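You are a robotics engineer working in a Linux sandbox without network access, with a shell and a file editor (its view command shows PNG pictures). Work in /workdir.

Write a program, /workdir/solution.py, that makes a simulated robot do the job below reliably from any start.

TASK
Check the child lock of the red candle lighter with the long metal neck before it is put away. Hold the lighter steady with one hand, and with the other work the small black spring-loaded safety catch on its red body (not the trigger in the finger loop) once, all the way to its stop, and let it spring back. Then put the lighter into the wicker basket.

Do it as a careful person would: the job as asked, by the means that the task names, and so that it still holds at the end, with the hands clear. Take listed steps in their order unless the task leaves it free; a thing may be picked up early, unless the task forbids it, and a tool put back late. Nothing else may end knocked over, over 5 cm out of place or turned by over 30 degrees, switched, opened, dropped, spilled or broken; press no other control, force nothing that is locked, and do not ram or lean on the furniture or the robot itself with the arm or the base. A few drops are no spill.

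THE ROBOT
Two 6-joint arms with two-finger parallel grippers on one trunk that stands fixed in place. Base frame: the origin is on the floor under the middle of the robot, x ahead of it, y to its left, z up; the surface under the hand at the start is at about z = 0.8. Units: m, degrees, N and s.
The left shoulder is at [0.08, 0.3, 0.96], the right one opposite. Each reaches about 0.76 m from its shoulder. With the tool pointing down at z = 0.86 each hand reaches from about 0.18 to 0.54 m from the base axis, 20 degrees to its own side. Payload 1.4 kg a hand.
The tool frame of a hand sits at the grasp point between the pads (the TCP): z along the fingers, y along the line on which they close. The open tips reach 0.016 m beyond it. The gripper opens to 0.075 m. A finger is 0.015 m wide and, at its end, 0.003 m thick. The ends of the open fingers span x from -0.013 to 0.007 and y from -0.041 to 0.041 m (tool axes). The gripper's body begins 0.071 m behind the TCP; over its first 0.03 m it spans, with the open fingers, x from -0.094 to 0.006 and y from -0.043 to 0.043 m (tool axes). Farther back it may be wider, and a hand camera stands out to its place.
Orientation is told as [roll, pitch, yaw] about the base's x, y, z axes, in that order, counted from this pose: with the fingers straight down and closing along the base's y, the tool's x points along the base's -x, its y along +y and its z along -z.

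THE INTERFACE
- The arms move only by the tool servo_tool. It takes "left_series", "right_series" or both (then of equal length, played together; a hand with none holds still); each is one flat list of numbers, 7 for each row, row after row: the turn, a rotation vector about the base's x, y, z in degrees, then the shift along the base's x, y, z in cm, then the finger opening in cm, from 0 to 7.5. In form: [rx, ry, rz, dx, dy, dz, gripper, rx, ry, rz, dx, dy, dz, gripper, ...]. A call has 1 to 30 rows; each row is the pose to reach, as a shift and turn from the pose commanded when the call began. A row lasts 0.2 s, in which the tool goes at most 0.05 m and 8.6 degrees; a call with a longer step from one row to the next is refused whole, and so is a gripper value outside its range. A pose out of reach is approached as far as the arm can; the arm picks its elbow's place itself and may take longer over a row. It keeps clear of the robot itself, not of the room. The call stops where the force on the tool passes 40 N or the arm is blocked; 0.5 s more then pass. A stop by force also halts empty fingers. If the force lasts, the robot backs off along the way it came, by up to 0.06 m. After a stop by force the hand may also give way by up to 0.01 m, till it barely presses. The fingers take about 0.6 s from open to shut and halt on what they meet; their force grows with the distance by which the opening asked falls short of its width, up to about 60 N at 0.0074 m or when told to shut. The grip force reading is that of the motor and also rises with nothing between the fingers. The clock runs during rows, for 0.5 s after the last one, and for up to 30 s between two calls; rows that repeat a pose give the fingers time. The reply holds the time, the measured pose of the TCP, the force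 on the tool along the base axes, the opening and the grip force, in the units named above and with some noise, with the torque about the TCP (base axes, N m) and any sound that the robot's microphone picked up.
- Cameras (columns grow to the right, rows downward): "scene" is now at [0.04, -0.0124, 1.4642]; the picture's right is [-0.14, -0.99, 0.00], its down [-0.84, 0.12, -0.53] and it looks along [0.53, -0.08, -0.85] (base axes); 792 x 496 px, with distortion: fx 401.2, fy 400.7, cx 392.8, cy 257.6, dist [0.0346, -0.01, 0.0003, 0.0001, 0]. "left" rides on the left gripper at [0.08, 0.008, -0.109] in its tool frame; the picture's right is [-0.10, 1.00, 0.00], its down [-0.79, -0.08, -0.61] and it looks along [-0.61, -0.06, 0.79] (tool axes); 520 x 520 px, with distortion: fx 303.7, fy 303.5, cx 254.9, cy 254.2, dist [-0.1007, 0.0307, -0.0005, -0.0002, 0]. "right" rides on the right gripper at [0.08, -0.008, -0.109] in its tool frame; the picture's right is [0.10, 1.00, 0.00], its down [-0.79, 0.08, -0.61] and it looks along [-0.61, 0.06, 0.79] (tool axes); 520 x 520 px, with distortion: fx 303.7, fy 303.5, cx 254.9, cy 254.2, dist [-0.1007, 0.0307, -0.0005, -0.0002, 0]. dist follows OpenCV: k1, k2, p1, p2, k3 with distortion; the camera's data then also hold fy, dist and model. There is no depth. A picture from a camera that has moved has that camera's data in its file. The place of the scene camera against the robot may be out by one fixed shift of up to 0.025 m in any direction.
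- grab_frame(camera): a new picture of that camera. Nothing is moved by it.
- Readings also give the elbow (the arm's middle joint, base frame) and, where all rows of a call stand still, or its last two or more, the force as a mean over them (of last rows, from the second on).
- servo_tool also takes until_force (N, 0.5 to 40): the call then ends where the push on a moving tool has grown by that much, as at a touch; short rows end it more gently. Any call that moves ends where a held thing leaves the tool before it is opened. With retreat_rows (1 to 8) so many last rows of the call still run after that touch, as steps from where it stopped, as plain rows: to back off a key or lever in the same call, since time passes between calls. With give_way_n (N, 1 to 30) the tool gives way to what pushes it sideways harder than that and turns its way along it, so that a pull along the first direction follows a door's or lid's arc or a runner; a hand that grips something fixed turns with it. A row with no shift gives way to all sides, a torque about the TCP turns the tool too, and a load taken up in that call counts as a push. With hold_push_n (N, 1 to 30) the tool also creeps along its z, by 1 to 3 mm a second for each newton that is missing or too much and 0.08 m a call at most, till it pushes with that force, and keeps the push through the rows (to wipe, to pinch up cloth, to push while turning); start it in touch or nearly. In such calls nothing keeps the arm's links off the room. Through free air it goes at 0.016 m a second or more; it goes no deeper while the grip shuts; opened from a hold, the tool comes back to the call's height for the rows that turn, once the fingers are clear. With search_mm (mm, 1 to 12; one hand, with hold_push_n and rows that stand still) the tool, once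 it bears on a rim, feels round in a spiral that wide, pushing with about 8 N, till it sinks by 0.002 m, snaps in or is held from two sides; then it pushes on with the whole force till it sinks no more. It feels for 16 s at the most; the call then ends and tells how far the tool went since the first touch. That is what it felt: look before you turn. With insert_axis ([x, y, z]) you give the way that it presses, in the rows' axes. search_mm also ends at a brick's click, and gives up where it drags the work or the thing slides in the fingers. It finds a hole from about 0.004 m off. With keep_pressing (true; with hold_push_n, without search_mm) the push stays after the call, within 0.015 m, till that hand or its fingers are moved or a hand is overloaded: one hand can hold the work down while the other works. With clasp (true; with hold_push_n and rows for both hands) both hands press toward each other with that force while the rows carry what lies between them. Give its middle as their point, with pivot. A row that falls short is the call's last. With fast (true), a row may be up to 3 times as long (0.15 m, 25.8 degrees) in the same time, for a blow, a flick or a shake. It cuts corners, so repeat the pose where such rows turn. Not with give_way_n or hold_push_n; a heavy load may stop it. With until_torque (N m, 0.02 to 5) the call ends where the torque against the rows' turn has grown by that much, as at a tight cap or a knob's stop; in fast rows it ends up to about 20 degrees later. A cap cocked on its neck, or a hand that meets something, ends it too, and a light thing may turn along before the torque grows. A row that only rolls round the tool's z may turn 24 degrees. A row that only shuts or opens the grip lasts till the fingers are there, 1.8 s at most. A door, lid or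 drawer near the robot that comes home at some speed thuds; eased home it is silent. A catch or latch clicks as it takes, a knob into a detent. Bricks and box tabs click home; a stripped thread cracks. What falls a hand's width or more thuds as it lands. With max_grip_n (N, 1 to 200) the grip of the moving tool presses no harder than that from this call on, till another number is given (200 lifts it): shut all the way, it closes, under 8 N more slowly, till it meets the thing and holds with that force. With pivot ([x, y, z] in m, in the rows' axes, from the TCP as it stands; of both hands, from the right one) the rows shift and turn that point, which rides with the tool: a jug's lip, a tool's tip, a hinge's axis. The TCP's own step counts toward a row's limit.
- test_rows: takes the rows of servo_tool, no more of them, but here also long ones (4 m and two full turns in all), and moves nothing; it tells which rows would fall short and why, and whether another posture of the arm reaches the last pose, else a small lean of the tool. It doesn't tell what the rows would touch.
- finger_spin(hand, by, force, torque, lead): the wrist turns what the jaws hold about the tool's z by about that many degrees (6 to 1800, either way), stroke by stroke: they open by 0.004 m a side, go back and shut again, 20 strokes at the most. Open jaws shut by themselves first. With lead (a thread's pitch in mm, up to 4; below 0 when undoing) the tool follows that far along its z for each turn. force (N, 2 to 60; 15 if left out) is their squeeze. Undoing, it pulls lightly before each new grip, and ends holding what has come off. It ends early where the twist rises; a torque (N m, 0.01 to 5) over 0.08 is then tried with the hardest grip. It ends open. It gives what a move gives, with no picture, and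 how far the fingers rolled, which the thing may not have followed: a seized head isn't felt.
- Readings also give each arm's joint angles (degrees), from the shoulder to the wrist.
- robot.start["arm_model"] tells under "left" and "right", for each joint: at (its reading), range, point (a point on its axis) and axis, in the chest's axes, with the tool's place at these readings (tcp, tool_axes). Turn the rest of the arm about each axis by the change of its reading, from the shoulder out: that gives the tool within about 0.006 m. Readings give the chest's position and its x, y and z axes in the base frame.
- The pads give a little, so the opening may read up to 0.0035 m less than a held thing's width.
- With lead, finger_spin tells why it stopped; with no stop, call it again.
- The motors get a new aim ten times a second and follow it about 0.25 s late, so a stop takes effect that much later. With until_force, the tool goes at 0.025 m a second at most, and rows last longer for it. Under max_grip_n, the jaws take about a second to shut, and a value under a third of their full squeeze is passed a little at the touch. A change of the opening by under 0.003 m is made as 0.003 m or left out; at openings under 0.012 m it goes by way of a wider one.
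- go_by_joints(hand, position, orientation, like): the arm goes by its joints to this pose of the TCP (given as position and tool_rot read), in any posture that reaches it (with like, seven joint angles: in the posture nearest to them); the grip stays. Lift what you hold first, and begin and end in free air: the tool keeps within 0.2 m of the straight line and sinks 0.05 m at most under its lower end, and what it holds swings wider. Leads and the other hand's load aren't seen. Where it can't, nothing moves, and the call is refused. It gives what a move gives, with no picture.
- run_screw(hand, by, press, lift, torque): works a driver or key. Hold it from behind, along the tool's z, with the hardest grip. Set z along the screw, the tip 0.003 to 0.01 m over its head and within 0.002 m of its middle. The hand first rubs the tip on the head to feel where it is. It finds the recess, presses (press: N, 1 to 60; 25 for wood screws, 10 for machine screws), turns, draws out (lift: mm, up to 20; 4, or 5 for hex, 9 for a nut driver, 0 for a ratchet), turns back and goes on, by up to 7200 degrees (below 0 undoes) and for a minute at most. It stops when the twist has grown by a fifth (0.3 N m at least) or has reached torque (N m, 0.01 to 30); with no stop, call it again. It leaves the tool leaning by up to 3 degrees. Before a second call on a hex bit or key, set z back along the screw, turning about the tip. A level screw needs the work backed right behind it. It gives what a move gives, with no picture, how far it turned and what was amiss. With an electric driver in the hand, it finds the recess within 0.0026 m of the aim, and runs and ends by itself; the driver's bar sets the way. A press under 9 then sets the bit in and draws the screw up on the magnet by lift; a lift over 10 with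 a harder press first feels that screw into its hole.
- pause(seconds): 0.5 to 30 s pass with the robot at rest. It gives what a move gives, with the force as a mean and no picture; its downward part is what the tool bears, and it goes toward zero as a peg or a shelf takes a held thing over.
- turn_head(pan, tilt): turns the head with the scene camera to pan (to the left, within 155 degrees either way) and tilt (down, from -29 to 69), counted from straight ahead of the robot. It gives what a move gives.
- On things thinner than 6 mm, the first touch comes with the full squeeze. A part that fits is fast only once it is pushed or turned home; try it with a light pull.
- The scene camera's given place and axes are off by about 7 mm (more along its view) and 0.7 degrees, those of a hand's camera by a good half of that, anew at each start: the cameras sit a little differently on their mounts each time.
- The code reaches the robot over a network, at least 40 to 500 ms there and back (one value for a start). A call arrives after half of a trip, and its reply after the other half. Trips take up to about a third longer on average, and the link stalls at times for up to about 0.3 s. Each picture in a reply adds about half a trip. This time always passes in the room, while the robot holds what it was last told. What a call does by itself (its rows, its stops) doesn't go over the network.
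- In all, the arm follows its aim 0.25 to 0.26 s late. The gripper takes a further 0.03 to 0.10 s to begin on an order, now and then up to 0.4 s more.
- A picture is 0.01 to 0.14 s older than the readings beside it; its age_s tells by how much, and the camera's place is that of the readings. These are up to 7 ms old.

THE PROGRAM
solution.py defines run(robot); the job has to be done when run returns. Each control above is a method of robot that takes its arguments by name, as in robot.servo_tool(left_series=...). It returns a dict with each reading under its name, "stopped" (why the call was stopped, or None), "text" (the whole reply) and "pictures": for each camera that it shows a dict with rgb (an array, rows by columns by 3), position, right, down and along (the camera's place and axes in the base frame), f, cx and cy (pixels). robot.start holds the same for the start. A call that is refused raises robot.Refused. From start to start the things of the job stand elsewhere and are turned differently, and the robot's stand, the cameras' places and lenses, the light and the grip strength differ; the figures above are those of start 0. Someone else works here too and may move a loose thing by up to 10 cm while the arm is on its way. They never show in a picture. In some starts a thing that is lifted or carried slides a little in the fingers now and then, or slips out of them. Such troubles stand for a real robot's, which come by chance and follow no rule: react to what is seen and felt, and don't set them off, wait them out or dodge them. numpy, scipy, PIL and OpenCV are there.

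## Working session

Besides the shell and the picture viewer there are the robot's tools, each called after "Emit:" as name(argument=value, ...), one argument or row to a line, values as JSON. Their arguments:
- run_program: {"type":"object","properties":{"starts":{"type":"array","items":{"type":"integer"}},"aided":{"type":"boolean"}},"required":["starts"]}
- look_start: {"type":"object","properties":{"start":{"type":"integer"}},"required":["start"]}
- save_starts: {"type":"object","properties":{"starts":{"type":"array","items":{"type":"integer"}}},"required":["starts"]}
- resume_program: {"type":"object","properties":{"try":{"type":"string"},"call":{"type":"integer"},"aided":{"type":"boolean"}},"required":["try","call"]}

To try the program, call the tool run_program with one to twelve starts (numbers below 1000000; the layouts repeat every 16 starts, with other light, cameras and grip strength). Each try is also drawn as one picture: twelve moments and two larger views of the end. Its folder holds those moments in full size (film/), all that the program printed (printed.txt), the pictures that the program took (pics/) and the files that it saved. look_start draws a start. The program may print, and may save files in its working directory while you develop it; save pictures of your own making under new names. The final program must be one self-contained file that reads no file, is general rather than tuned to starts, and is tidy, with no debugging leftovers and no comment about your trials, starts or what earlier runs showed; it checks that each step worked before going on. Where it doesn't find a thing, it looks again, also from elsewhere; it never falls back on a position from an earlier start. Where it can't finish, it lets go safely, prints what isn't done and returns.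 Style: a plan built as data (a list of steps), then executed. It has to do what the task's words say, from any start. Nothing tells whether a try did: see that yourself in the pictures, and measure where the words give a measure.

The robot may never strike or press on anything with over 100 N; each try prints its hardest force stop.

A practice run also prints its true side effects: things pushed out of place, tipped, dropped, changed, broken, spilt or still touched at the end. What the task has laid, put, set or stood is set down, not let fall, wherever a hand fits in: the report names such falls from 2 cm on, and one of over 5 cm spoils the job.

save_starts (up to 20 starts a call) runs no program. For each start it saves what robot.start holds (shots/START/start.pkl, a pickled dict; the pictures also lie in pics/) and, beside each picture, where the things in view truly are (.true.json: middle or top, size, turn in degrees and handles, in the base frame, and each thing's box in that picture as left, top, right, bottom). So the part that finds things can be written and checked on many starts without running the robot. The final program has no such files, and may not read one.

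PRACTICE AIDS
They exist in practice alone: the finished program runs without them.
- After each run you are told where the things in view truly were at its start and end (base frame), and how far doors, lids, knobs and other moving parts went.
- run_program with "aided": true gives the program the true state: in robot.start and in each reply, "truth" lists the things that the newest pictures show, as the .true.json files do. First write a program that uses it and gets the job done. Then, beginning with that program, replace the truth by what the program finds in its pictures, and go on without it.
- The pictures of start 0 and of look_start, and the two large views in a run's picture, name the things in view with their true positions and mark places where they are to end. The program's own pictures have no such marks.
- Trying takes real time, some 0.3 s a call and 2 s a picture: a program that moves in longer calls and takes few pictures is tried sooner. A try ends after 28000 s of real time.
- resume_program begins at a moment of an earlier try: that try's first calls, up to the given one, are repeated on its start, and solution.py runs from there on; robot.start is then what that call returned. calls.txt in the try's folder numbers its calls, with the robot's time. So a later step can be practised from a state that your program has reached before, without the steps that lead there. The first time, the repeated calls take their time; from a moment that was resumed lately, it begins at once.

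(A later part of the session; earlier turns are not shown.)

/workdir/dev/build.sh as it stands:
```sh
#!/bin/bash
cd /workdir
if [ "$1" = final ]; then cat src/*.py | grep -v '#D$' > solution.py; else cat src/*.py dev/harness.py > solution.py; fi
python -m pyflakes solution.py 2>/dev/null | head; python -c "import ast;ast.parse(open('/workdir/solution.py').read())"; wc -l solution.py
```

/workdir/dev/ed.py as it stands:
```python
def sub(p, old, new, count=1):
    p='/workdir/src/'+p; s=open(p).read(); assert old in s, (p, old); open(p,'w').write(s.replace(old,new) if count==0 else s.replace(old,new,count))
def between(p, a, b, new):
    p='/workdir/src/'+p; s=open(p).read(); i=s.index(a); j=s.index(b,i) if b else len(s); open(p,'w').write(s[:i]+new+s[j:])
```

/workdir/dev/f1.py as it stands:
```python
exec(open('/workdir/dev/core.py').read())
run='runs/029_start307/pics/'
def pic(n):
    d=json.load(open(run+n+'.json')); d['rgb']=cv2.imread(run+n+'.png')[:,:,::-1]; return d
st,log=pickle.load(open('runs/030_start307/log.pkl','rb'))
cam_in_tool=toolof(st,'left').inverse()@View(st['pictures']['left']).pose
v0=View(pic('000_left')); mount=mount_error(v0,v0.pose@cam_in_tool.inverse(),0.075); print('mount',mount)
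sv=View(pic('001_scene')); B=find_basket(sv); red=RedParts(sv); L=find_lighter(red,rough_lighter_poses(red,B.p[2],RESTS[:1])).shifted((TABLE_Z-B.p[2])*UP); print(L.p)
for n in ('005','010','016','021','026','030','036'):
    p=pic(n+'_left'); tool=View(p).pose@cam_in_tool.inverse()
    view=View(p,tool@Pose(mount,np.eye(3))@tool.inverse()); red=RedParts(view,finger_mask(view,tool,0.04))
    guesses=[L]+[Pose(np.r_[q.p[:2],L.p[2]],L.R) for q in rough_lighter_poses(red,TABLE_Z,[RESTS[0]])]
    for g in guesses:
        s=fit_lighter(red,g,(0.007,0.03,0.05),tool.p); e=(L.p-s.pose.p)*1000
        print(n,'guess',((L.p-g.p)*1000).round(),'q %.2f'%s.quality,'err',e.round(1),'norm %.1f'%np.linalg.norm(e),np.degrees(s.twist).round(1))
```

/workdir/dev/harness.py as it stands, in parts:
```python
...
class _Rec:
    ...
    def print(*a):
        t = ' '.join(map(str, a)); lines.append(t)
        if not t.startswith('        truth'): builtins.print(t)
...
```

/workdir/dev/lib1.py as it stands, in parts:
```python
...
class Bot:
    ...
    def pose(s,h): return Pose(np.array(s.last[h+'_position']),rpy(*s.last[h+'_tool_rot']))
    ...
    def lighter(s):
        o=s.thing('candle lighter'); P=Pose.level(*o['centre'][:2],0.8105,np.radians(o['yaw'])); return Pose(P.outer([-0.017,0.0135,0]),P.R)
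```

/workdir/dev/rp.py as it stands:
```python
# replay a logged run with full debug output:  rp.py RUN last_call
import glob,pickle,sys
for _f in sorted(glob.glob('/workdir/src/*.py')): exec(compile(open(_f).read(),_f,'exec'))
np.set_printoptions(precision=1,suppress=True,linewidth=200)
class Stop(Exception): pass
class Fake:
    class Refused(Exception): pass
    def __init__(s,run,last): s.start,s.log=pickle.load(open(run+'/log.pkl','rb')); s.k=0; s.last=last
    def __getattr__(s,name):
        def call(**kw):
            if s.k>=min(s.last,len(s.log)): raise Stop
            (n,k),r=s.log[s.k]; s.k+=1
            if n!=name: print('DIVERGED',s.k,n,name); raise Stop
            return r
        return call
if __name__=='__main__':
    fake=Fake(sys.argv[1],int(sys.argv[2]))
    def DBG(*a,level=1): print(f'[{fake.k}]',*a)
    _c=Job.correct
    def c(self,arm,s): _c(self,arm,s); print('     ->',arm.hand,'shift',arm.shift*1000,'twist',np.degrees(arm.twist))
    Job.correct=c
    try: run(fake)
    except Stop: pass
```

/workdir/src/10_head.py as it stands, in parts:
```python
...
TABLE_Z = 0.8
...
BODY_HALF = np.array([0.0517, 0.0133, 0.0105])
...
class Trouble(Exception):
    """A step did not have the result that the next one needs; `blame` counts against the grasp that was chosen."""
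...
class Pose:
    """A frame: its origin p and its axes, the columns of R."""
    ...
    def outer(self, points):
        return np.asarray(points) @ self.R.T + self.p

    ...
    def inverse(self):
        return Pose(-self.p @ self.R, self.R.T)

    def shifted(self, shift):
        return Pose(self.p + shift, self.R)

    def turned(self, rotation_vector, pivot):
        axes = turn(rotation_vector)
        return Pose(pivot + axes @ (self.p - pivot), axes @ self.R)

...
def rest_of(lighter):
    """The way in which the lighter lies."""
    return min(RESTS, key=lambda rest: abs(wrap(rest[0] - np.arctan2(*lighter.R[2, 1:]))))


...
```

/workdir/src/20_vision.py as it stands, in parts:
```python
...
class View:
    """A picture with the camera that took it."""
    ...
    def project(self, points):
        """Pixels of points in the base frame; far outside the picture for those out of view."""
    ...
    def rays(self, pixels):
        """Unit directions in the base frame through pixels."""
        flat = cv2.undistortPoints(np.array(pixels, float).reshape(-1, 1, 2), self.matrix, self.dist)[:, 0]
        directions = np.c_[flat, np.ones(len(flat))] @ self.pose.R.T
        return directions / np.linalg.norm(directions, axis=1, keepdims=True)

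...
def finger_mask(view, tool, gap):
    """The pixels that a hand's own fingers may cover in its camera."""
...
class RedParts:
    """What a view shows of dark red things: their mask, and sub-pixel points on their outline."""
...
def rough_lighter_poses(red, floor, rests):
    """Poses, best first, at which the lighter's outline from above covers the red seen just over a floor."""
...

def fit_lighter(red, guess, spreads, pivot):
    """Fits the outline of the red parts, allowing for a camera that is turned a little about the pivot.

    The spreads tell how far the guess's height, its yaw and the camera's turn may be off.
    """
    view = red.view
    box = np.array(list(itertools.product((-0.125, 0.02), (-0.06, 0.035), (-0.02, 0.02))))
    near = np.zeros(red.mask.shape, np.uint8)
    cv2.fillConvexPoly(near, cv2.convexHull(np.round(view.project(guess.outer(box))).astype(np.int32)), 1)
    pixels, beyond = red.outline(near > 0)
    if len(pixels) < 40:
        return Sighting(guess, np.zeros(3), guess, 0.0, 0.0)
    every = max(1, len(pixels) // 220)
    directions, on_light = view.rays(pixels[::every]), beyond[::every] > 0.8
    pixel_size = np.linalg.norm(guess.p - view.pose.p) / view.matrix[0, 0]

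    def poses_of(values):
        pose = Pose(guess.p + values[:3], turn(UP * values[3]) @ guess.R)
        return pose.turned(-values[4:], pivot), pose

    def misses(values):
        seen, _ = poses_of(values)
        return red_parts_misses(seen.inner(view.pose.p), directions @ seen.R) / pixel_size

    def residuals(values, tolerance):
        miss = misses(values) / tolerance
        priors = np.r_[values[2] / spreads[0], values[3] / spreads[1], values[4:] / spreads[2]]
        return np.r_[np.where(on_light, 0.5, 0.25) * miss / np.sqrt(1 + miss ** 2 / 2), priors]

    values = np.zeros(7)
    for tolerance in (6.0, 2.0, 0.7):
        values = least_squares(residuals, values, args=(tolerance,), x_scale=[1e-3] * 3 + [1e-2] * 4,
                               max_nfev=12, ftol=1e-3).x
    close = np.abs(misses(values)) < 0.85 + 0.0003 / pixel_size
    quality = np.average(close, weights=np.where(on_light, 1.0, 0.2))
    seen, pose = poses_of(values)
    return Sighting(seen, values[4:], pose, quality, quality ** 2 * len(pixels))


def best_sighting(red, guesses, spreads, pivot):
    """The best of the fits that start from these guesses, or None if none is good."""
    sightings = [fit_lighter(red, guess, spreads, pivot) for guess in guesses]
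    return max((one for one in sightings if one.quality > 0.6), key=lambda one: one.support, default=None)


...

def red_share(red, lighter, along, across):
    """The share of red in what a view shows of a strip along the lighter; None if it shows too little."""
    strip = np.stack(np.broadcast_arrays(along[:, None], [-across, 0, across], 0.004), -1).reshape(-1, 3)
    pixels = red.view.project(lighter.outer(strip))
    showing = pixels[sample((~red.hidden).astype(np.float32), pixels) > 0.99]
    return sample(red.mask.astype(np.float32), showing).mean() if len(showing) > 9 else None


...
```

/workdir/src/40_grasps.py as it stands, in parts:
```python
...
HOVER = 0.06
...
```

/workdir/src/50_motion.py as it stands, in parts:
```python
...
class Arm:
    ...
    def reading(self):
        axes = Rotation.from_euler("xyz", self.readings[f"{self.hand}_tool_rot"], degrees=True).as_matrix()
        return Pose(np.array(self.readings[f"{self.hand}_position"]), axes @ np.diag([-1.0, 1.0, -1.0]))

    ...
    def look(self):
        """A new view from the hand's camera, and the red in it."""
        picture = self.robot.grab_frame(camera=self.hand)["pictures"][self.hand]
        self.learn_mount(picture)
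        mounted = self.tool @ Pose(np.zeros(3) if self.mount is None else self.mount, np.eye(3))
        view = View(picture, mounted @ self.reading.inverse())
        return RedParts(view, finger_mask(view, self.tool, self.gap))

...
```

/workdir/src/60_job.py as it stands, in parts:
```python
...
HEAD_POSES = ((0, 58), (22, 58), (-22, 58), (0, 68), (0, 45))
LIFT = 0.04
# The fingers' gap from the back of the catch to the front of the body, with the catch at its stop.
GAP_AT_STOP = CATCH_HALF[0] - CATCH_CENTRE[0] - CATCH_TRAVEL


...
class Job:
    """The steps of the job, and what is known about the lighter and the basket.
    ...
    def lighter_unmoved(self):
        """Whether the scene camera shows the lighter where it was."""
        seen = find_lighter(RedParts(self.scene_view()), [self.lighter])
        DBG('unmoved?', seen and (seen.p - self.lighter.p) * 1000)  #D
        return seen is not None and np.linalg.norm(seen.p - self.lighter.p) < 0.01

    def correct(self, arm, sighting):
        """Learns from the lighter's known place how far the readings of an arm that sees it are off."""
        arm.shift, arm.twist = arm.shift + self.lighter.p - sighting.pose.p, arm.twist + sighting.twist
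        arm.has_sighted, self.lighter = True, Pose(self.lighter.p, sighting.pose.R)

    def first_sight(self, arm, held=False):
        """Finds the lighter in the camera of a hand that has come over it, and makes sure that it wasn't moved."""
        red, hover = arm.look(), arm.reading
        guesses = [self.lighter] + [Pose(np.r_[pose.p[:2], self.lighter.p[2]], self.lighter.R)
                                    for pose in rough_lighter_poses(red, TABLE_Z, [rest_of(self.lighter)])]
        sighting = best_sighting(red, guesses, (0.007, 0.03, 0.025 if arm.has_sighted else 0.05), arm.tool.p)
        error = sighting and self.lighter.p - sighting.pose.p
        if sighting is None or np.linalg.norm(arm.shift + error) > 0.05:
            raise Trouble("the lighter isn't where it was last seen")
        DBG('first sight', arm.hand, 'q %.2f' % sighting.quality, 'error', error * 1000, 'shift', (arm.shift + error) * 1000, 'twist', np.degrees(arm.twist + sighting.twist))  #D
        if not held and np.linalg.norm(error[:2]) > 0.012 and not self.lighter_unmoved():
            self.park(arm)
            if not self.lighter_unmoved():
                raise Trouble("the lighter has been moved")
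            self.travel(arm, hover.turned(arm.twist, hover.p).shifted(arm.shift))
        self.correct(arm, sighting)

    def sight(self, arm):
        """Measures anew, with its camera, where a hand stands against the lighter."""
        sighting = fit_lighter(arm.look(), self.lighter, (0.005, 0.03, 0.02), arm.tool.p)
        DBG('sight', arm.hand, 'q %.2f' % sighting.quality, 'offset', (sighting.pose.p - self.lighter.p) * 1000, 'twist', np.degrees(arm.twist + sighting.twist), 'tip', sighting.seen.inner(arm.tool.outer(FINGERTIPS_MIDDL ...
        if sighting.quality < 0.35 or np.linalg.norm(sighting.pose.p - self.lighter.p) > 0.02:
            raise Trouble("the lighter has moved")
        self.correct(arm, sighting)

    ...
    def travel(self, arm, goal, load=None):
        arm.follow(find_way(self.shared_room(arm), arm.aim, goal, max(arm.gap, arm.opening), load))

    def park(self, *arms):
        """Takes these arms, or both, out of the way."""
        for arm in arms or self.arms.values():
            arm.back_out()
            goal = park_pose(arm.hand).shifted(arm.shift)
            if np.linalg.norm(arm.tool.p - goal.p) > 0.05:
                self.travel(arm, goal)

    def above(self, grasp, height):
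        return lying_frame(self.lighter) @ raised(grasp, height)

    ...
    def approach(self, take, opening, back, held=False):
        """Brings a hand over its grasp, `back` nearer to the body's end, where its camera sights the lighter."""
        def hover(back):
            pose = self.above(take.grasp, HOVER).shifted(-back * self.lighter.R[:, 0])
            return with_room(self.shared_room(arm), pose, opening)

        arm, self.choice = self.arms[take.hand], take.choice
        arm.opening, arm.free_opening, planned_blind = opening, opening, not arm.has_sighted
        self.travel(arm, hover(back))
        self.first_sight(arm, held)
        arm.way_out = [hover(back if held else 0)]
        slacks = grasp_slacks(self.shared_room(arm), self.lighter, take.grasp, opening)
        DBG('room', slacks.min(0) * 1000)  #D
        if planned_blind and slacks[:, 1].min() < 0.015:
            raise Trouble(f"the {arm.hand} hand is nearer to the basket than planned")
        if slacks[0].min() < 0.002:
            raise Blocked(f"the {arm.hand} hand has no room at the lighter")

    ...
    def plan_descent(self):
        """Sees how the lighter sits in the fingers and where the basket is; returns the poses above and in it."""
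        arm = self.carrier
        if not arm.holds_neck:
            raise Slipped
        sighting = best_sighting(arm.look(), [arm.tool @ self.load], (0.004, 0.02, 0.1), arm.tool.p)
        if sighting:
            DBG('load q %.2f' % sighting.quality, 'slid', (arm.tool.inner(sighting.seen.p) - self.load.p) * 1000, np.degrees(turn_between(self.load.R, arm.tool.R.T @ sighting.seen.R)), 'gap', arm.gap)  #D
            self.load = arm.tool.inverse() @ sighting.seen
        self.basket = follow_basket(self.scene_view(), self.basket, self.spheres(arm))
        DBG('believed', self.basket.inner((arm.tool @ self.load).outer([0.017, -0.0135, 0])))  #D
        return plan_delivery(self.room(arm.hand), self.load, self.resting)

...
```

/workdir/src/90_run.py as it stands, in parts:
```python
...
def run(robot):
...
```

```bash
cd /workdir && mkdir -p dev/old7 && cp src/* dev/old7/ && cat > dev/f2.py <<'EOF'
# collect first sights from logs
exec(open('/workdir/dev/rp.py').read().split("if __name__")[0])
import io,contextlib
from multiprocessing import Pool
def DBG(*a,level=1): pass
def one(run_):
    out=[]; fake=Fake(run_,10**6); _f=Job.first_sight
    def f(self,arm,held=False):
        pic=fake.log[fake.k][1].get('pictures',{}).get(arm.hand)
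        rec=dict(run=run_,k=fake.k+1,hand=arm.hand,pic=pic,reading=(arm.reading.p,arm.reading.R),gap=arm.gap,shift=arm.shift,twist=arm.twist,lighter=(self.lighter.p,self.lighter.R),held=held,sighted=arm.has_sighted,choice=self.choice)
        _f(self,arm,held)
        rec.update(mount=arm.mount,shift1=arm.shift,twist1=arm.twist,lighter1=(self.lighter.p,self.lighter.R)); out.append(rec)
    Job.first_sight=f
    try:
        with contextlib.redirect_stdout(io.StringIO()): run(fake)
    except (Stop,KeyError): pass
    Job.first_sight=_f
    return out
if __name__=='__main__':
    runs=[r for r in sorted(glob.glob('runs/02[3-8]_*')+glob.glob('runs/030_*')) if glob.glob(r+'/log.pkl')]
    with Pool(6) as p: R=sum(p.map(one,runs),[])
    pickle.dump(R,open('dev/sights.pkl','wb')); print(len(runs),len(R))
    import collections; print(collections.Counter((r['choice'][0],r['held']) for r in R))
EOF
nproc; time OMP_NUM_THREADS=1 python dev/f2.py
```

```text
2
32 63
Counter({('check', False): 31, ('shift', False): 20, ('check', True): 6, ('carry', False): 6})
real	2m55.139s
user	5m23.601s
sys	0m2.702s
```

```bash
cd /workdir && python - <<'EOF'
exec(open('dev/ed.py').read())
sub('20_vision.py','''def fit_lighter(red, guess, spreads, pivot):
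    """Fits the outline of the red parts, allowing for a camera that is turned a little about the pivot.

    The spreads tell how far the guess's height, its yaw and the camera's turn may be off.
    """
    view = red.view
    box = np.array(list(itertools.product((-0.125, 0.02), (-0.06, 0.035), (-0.02, 0.02))))
    near = np.zeros(red.mask.shape, np.uint8)
    cv2.fillConvexPoly(near, cv2.convexHull(np.round(view.project(guess.outer(box))).astype(np.int32)), 1)
''','''def fit_lighter(red, guess, spreads, pivot, start=None):
    """Fits the outline of the red parts, allowing for a camera that is turned a little about the pivot.

    The spreads tell how far the guess's height, its yaw and the camera's turn may be off. The search begins at
    the guess, or at the place `start`.
    """
    view, first = red.view, guess if start is None else Pose(start, guess.R)
    box = np.array(list(itertools.product((-0.125, 0.02), (-0.06, 0.035), (-0.02, 0.02))))
    near = np.zeros(red.mask.shape, np.uint8)
    cv2.fillConvexPoly(near, cv2.convexHull(np.round(view.project(first.outer(box))).astype(np.int32)), 1)
''')
sub('20_vision.py','pixel_size = np.linalg.norm(guess.p - view.pose.p)','pixel_size = np.linalg.norm(first.p - view.pose.p)')
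sub('20_vision.py','''    values = np.zeros(7)
    for tolerance in (6.0''','''    values = np.r_[first.p - guess.p, np.zeros(4)]
    for tolerance in (6.0''')
EOF
cat > dev/f3.py <<'EOF'
exec(open('/workdir/dev/core.py').read())
def DBG(*a,level=1): pass
from multiprocessing import Pool
R=pickle.load(open('dev/sights.pkl','rb'))
def best(ss): return max((s for s in ss if s.quality>0.6),key=lambda s:s.support,default=None)
def old(red,L,sp,pv):
    return best_sighting(red,[L]+[Pose(np.r_[q.p[:2],L.p[2]],L.R) for q in rough_lighter_poses(red,TABLE_Z,[rest_of(L)])],sp,pv)
def inline(red,L,pix):
    body=L.outer([-BODY_HALF[0],0,0])-red.view.pose.p
    return [L.p+np.linalg.norm(body)*ray-body for ray in red.view.rays(pix)] if len(pix) else []
def patches(red,n=2):
    labels,c=ndimage.label(red.mask&~red.hidden); sizes=np.bincount(labels.ravel())[1:]
    return [np.argwhere(labels==1+i).mean(0)[::-1] for i in np.argsort(-sizes)[:n] if sizes[i]>60]
def A(red,L,sp,pv):
    return best([fit_lighter(red,L,sp,pv,s) for s in [L.p]+inline(red,L,patches(red))])
def A2(red,L,sp,pv):
    s=A(red,L,sp,pv)
    return s and best([s,fit_lighter(red,L,sp,pv,s.seen.p)])
def B(red,L,sp,pv):
    pix=[red.view.project(q.outer([-BODY_HALF[0],0,0])) for q in rough_lighter_poses(red,TABLE_Z,[rest_of(L)])]
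    return best([fit_lighter(red,L,sp,pv,s) for s in [L.p]+inline(red,L,pix)])
V=dict(old=old,A=A,A2=A2,B=B)
def one(i):
    r=R[i]; rng=np.random.default_rng(i); out=[]
    reading=Pose(*r['reading']); L=Pose(*r['lighter'])
    for k in range(3):
        shift=r['shift1']+rng.normal(0,[0.025,0.025,0.008]); twist=r['twist1']+rng.normal(0,np.radians(2.8),3)
        tool=reading.turned(twist,reading.p).shifted(shift)
        view=View(r['pic'],tool@Pose(np.zeros(3) if r['mount'] is None else r['mount'],np.eye(3))@reading.inverse()); red=RedParts(view,finger_mask(view,tool,r['gap']))
        row=[]
        for n,f in V.items():
            t=time.time(); s=f(red,L,(0.007,0.03,0.05),tool.p)
            row.append([np.nan,0,time.time()-t] if s is None else [np.linalg.norm(shift+L.p-s.pose.p-r['shift1'])*1000,s.quality,time.time()-t])
        out.append((i,r['choice'][0]+str(int(r['held'])),np.array(row)))
    return out
if __name__=='__main__':
    with Pool(2) as p: O=sum(p.map(one,range(len(R))),[])
    pickle.dump(O,open('/tmp/f3.pkl','wb'))
    for kind in sorted({o[1] for o in O}):
        a=np.array([o[2] for o in O if o[1]==kind])
        for j,n in enumerate(V):
            e=a[:,j,0]; print(kind,n,len(e),'none',np.isnan(e).sum(),'>15mm',(e>15).sum(),'pct',np.nanpercentile(e,[50,90,100]).round(1),'q %.3f'%a[:,j,1][~np.isnan(e)].mean(),'t %.2f'%a[:,j,2].mean())
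EOF
time OMP_NUM_THREADS=1 python dev/f3.py
```

```text
carry0 old 18 none 0 >15mm 0 pct [1.4 7.2 9.5] q 0.944 t 0.63
carry0 A 18 none 0 >15mm 0 pct [1.4 7.4 9.5] q 0.931 t 0.28
carry0 A2 18 none 0 >15mm 0 pct [1.4 7.4 9.5] q 0.931 t 0.37
carry0 B 18 none 0 >15mm 0 pct [1.4 7.4 9.5] q 0.936 t 0.70
check0 old 93 none 1 >15mm 2 pct [ 1.2  3.7 50.7] q 0.868 t 0.77
check0 A 93 none 0 >15mm 0 pct [ 1.2  3.7 12.6] q 0.865 t 0.30
check0 A2 93 none 0 >15mm 0 pct [ 1.2  3.3 12.6] q 0.871 t 0.40
check0 B 93 none 0 >15mm 1 pct [ 1.1  3.4 16.3] q 0.865 t 0.75
check1 old 18 none 0 >15mm 0 pct [1.1 2.6 3.4] q 0.975 t 0.75
check1 A 18 none 0 >15mm 0 pct [1.1 2.6 3.4] q 0.975 t 0.29
check1 A2 18 none 0 >15mm 0 pct [1.1 2.6 3.4] q 0.975 t 0.39
check1 B 18 none 0 >15mm 0 pct [1.1 2.6 3.4] q 0.975 t 0.75
shift0 old 60 none 0 >15mm 1 pct [ 0.9  2.7 21.2] q 0.924 t 0.67
shift0 A 60 none 0 >15mm 1 pct [ 1.   2.6 21.1] q 0.923 t 0.27
shift0 A2 60 none 0 >15mm 1 pct [ 1.   2.6 21.1] q 0.924 t 0.37
shift0 B 60 none 0 >15mm 1 pct [ 1.   2.6 21.4] q 0.923 t 0.71
real	3m25.893s
user	6m44.198s
sys	0m0.318s
```

```bash
cd /workdir && python - <<'EOF'
exec(open('dev/ed.py').read())
between('20_vision.py','def best_sighting(','def red_share(','''def best_of(sightings):
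    """The best of these sightings, or None if none is good."""
    return max((one for one in sightings if one.quality > 0.6), key=lambda one: one.support, default=None)


def find_lighter(red, guesses):
    """The lighter's pose near one of these guesses in a view from afar, or None."""
    sighting = best_of(fit_lighter(red, guess, (0.001, 1.0, 0.001), red.view.pose.p) for guess in guesses)
    return sighting and sighting.pose


def places_in_line(red, lighter):
    """Places for the lighter, at its distance from the camera, that bring its body onto the largest red patches."""
    labels, _ = ndimage.label(red.mask & ~red.hidden)
    sizes = np.bincount(labels.ravel())[1:]
    middles = [np.argwhere(labels == 1 + patch).mean(0)[::-1] for patch in np.argsort(-sizes)[:3] if sizes[patch] > 60]
    body = lighter.outer([-BODY_HALF[0], 0, 0]) - red.view.pose.p
    return [lighter.p + np.linalg.norm(body) * red.view.rays(middle)[0] - body for middle in middles]


''')
between('60_job.py','    def first_sight(','    def sight(','''    def first_sight(self, arm, held):
        """Tells whether the camera of a hand that has come over the lighter shows it; it must not have been moved."""
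        red, hover = arm.look(), arm.reading
        spreads = 0.007, 0.03, 0.025 if arm.has_sighted else 0.05
        sighting = best_of(fit_lighter(red, self.lighter, spreads, arm.tool.p, start)
                           for start in [self.lighter.p] + places_in_line(red, self.lighter))
        error = sighting and self.lighter.p - sighting.pose.p
        DBG('first sight', arm.hand, *(('q %.2f' % sighting.quality, 'error', error * 1000, 'shift', (arm.shift + error) * 1000, 'twist', np.degrees(arm.twist + sighting.twist)) if sighting else ('none',)))  #D
        if sighting is None or np.linalg.norm(arm.shift + error) > LARGEST_SHIFT:
            return False
        if not held and np.linalg.norm(error[:2]) > 0.012 and not self.lighter_unmoved():
            self.park(arm)
            if not self.lighter_unmoved():
                raise Trouble("the lighter has been moved")
            self.travel(arm, hover.turned(arm.twist, hover.p).shifted(arm.shift))
        self.correct(arm, sighting)
        return True

''')
sub('60_job.py','''        def hover(back):
            pose = self.above(take.grasp, HOVER).shifted''','''        def hover(back, height=HOVER):
            pose = self.above(take.grasp, height).shifted''')
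sub('60_job.py','''        self.first_sight(arm, held)
''','''        if not self.first_sight(arm, held):
            self.travel(arm, hover(back + 0.03, 2 * HOVER))
            if not self.first_sight(arm, held):
                raise Trouble("the lighter isn't where it was last seen")
            self.travel(arm, hover(back))
''')
sub('60_job.py','''LIFT = 0.04
''','''LIFT = 0.04
# How far an arm's readings and the scene camera may disagree about a place.
LARGEST_SHIFT = 0.085
''')
sub('60_job.py','sighting = best_sighting(arm.look(), [arm.tool @ self.load], (0.004, 0.02, 0.1), arm.tool.p)','sighting = best_of([fit_lighter(arm.look(), arm.tool @ self.load, (0.004, 0.02, 0.1), arm.tool.p)])')
EOF
grep -n best_sighting src/*; sed -i 's/^    guesses=.*$/    starts=[L.p]+places_in_line(red,L)/; s/for g in guesses:/for g in starts:/; s/s=fit_lighter(red,g,(0.007,0.03,0.05),tool.p)/s=fit_lighter(red,L,(0.007,0.03,0.05),tool.p,g)/; s/(L.p-g.p)/(L.p-g)/' dev/f1.py; python dev/f1.py; cat runs/029_start305/printed.txt; sed -n 1,45p runs/029_start305/calls.txt | tr '\n' ';'
```

```text
mount [-0.0019 -0.0004 -0.0025]
[ 0.3152 -0.0594  0.8102]
005 guess [0. 0. 0.] q 0.27 err [-2.4 43.  -3.9] norm 43.3 [ 0.6  0.4 -0.4]
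005 guess [ 15.  11. -28.] q 0.87 err [14.9 44.5 -9.5] norm 47.9 [4.7 5.5 2.8]
010 guess [0. 0. 0.] q 0.29 err [-4.5 44.6 -2.8] norm 44.9 [ 0.3 -0.2 -0.2]
010 guess [ 13.  12. -28.] q 0.85 err [ 15.2  42.1 -10.4] norm 45.9 [4.5 5.7 2.9]
016 guess [0. 0. 0.] q 0.28 err [-8.9 51.8 -1. ] norm 52.6 [ 0.2 -0.3  0.7]
016 guess [ 12.  12. -29.] q 0.84 err [ 16.2  41.9 -10.9] norm 46.2 [4.4 6.  2.6]
021 guess [0. 0. 0.] q 0.28 err [-6.3 45.2 -2.7] norm 45.7 [ 0.3 -0.4  0.1]
021 guess [ 13.  11. -28.] q 0.83 err [15.  45.4 -8. ] norm 48.5 [4.8 5.7 2.8]
026 guess [0. 0. 0.] q 0.27 err [-5.9 46.1 -1.9] norm 46.5 [ 0.4 -0.7 -0.1]
026 guess [ 12.  11. -28.] q 0.83 err [ 15.1  40.4 -11.8] norm 44.7 [4.2 5.2 2.7]
030 guess [0. 0. 0.] q 0.27 err [-3.9 42.6 -2.6] norm 42.8 [ 0.4 -0.1 -0.3]
030 guess [ 12.  11. -28.] q 0.86 err [14.8 43.5 -9.5] norm 46.9 [4.3 5.6 2.8]
036 guess [0. 0. 0.] q 0.27 err [-4.  46.4 -2. ] norm 46.6 [ 0.4 -0.  -0.4]
036 guess [ 12.  12. -28.] q 0.87 err [ 15.2  43.4 -10. ] norm 47.1 [4.5 5.7 2.8]
Trouble in 'set the fingers at the catch': the left arm was at the end of its reach
Done.
1 0.2 s grab_frame;2 3.8 s servo_tool;3 6.9 s servo_tool;4 7.1 s grab_frame;5 8.2 s grab_frame;6 9.7 s servo_tool;7 9.9 s grab_frame;8 12.0 s servo_tool;9 12.1 s grab_frame;10 13.7 s servo_tool;11 15.6 s servo_tool;12 17.2 s servo_tool;13 18.7 s servo_tool;14 20.2 s servo_tool;15 21.5 s servo_tool;16 24.6 s servo_tool;17 24.8 s grab_frame;18 29.1 s servo_tool;19 29.3 s grab_frame;20 31.6 s servo_tool;21 31.8 s grab_frame;22 33.9 s servo_tool;23 34.1 s grab_frame;24 35.9 s servo_tool;25 39.0 s servo_tool;26 39.2 s grab_frame;27 41.7 s servo_tool;28 41.9 s grab_frame;29 43.1 s servo_tool;30 43.3 s grab_frame;31 44.4 s servo_tool;32 44.5 s grab_frame;33 45.8 s servo_tool;34 46.0 s grab_frame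;35 48.0 s servo_tool;36 48.2 s grab_frame;37 49.3 s servo_tool;38 50.6 s servo_tool;39 54.4 s servo_tool;40 55.9 s servo_tool;41 57.4 s servo_tool;42 59.3 s servo_tool;43 60.6 s servo_tool;44 63.9 s servo_tool;45 64.1 s grab_frame;
```

```bash
cd /workdir && cat > solution.py <<'EOF'
def run(robot):
    print(robot.start["text"])
EOF
```

```text
(no output)
```

Emit:
resume_program(
  try="029_start305",
  call=37,
)

```text
start 305: the program ran to its end; ended at 49 s after 0 calls; force stops 0; side effects: lighter is still touched; picture: runs/031_start305/film.png
truly, at the start (base frame, m): candle lighter middle [0.382, -0.088, 0.81], turned -115.0 degrees; lighter safety button middle [0.415, -0.049, 0.823], slid to -0.0 (shut 0.0, open 0.012); wicker basket middle [0.67, -0.02, 0.865], turned 90.0 degrees; candle snuffer middle [0.452, -0.45, 0.824], turned 0.0 degrees; first table drawer middle [0.504, 0.367, 0.682], slid to 0.0 (shut 0.0, open 0.34); sponge middle [0.62, -0.37, 0.816]; stylus middle [0.643, 0.37, 0.805], turned 8.0 degrees; lighter trigger middle [0.395, -0.038, 0.81], slid to -0.0 (shut 0.0, open 0.008); second table drawer middle [0.504, -0.105, 0.682], slid to 0.0 (shut 0.0, open 0.34); drinking glass middle [0.6, -0.55, 0.855], turned 0.0 degrees; lid middle [0.63, 0.55, 0.848], turned -80.0 degrees; clay mask jar middle [0.63, 0.55, 0.825], turned -80.0 degrees; third table drawer middle [0.504, -0.577, 0.682], slid to 0.0 (shut 0.0, open 0.34); screw-top bubble bath bottle middle [0.79, -0.32, 0.891], turned -90.0 degrees; lid middle [0.79, -0.32, 0.978], turned -90.0 degrees
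truly, at the end (base frame, m): candle lighter middle [0.357, -0.06, 0.81], turned -119.0 degrees; lighter safety button middle [0.392, -0.023, 0.823], slid to -0.0 (shut 0.0, open 0.012); wicker basket middle [0.67, -0.02, 0.865], turned 90.0 degrees; second table drawer middle [0.504, -0.105, 0.682], slid to 0.0 (shut 0.0, open 0.34); candle snuffer middle [0.452, -0.45, 0.824], turned 0.0 degrees; sponge middle [0.62, -0.37, 0.816]
truly, parts that move: lighter safety button slides from 0 (shut) to 12 (open) mm: -0 at the start, -0 to -0 on the way, -0 at the end; first table drawer slides from 0 (shut) to 340 (open) mm: 0 at the start, 0 to 0 on the way, 0 at the end; lighter trigger slides from 0 (shut) to 8 (open) mm: -0 at the start, -0 to -0 on the way, -0 at the end; second table drawer slides from 0 (shut) to 340 (open) mm: 0 at the start, 0 to 0 on the way, 0 at the end; third table drawer slides from 0 (shut) to 340 (open) mm: 0 at the start, 0 to 0 on the way, 0 at the end
time_s: 49.3
left_position: [0.3913, -0.058, 0.8405]
left_tool_rot: [5.8, -4.4, -30.0]
left_wrist_force: [-4.3, 6.0, -1.6]
left_moment: [-0.46, -0.41, -0.02]
left_finger_gap: 0.054
left_finger_force: 0.1
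left_joint angles: [48.0, 71.6, 0.0, 23.2, 82.8, 96.8, 18.1]
left_elbow: [0.241, 0.099, 1.0431]
left hand out of reach, approached as far as the arm can: row 1 (row 1: joint 4 at its end (1 is at the shoulder); short by 0.027 m and 2.0 degrees)
right_position: [0.3147, -0.1589, 0.82]
right_tool_rot: [0.0, -37.2, 60.4]
right_wrist_force: [-1.2, -2.4, 7.9]
right_moment: [-0.12, 0.17, -0.06]
right_finger_gap: 0.0074
right_finger_force: 54.1
right_joint angles: [20.7, 1.0, 0.0, 148.6, 0.1, 67.2, -33.5]
right_elbow: [0.0831, -0.291, 1.224]
left joints allow a turn about the tool's z of: [80.0, -100.0]
chest position: [-0.0, -0.0, 0.9599]
chest axes: [[1.0, 0.0, 0.0002], [0.0, 1.0, 0.0], [-0.0002, 0.0, 1.0]]
head pan, tilt: [-22.2, 51.6]
```

```bash
cd /workdir && dev/build.sh && awk 'length>120 && !/#D$/ {print FILENAME": "FNR}' src/*
```

```text
1587 solution.py
```

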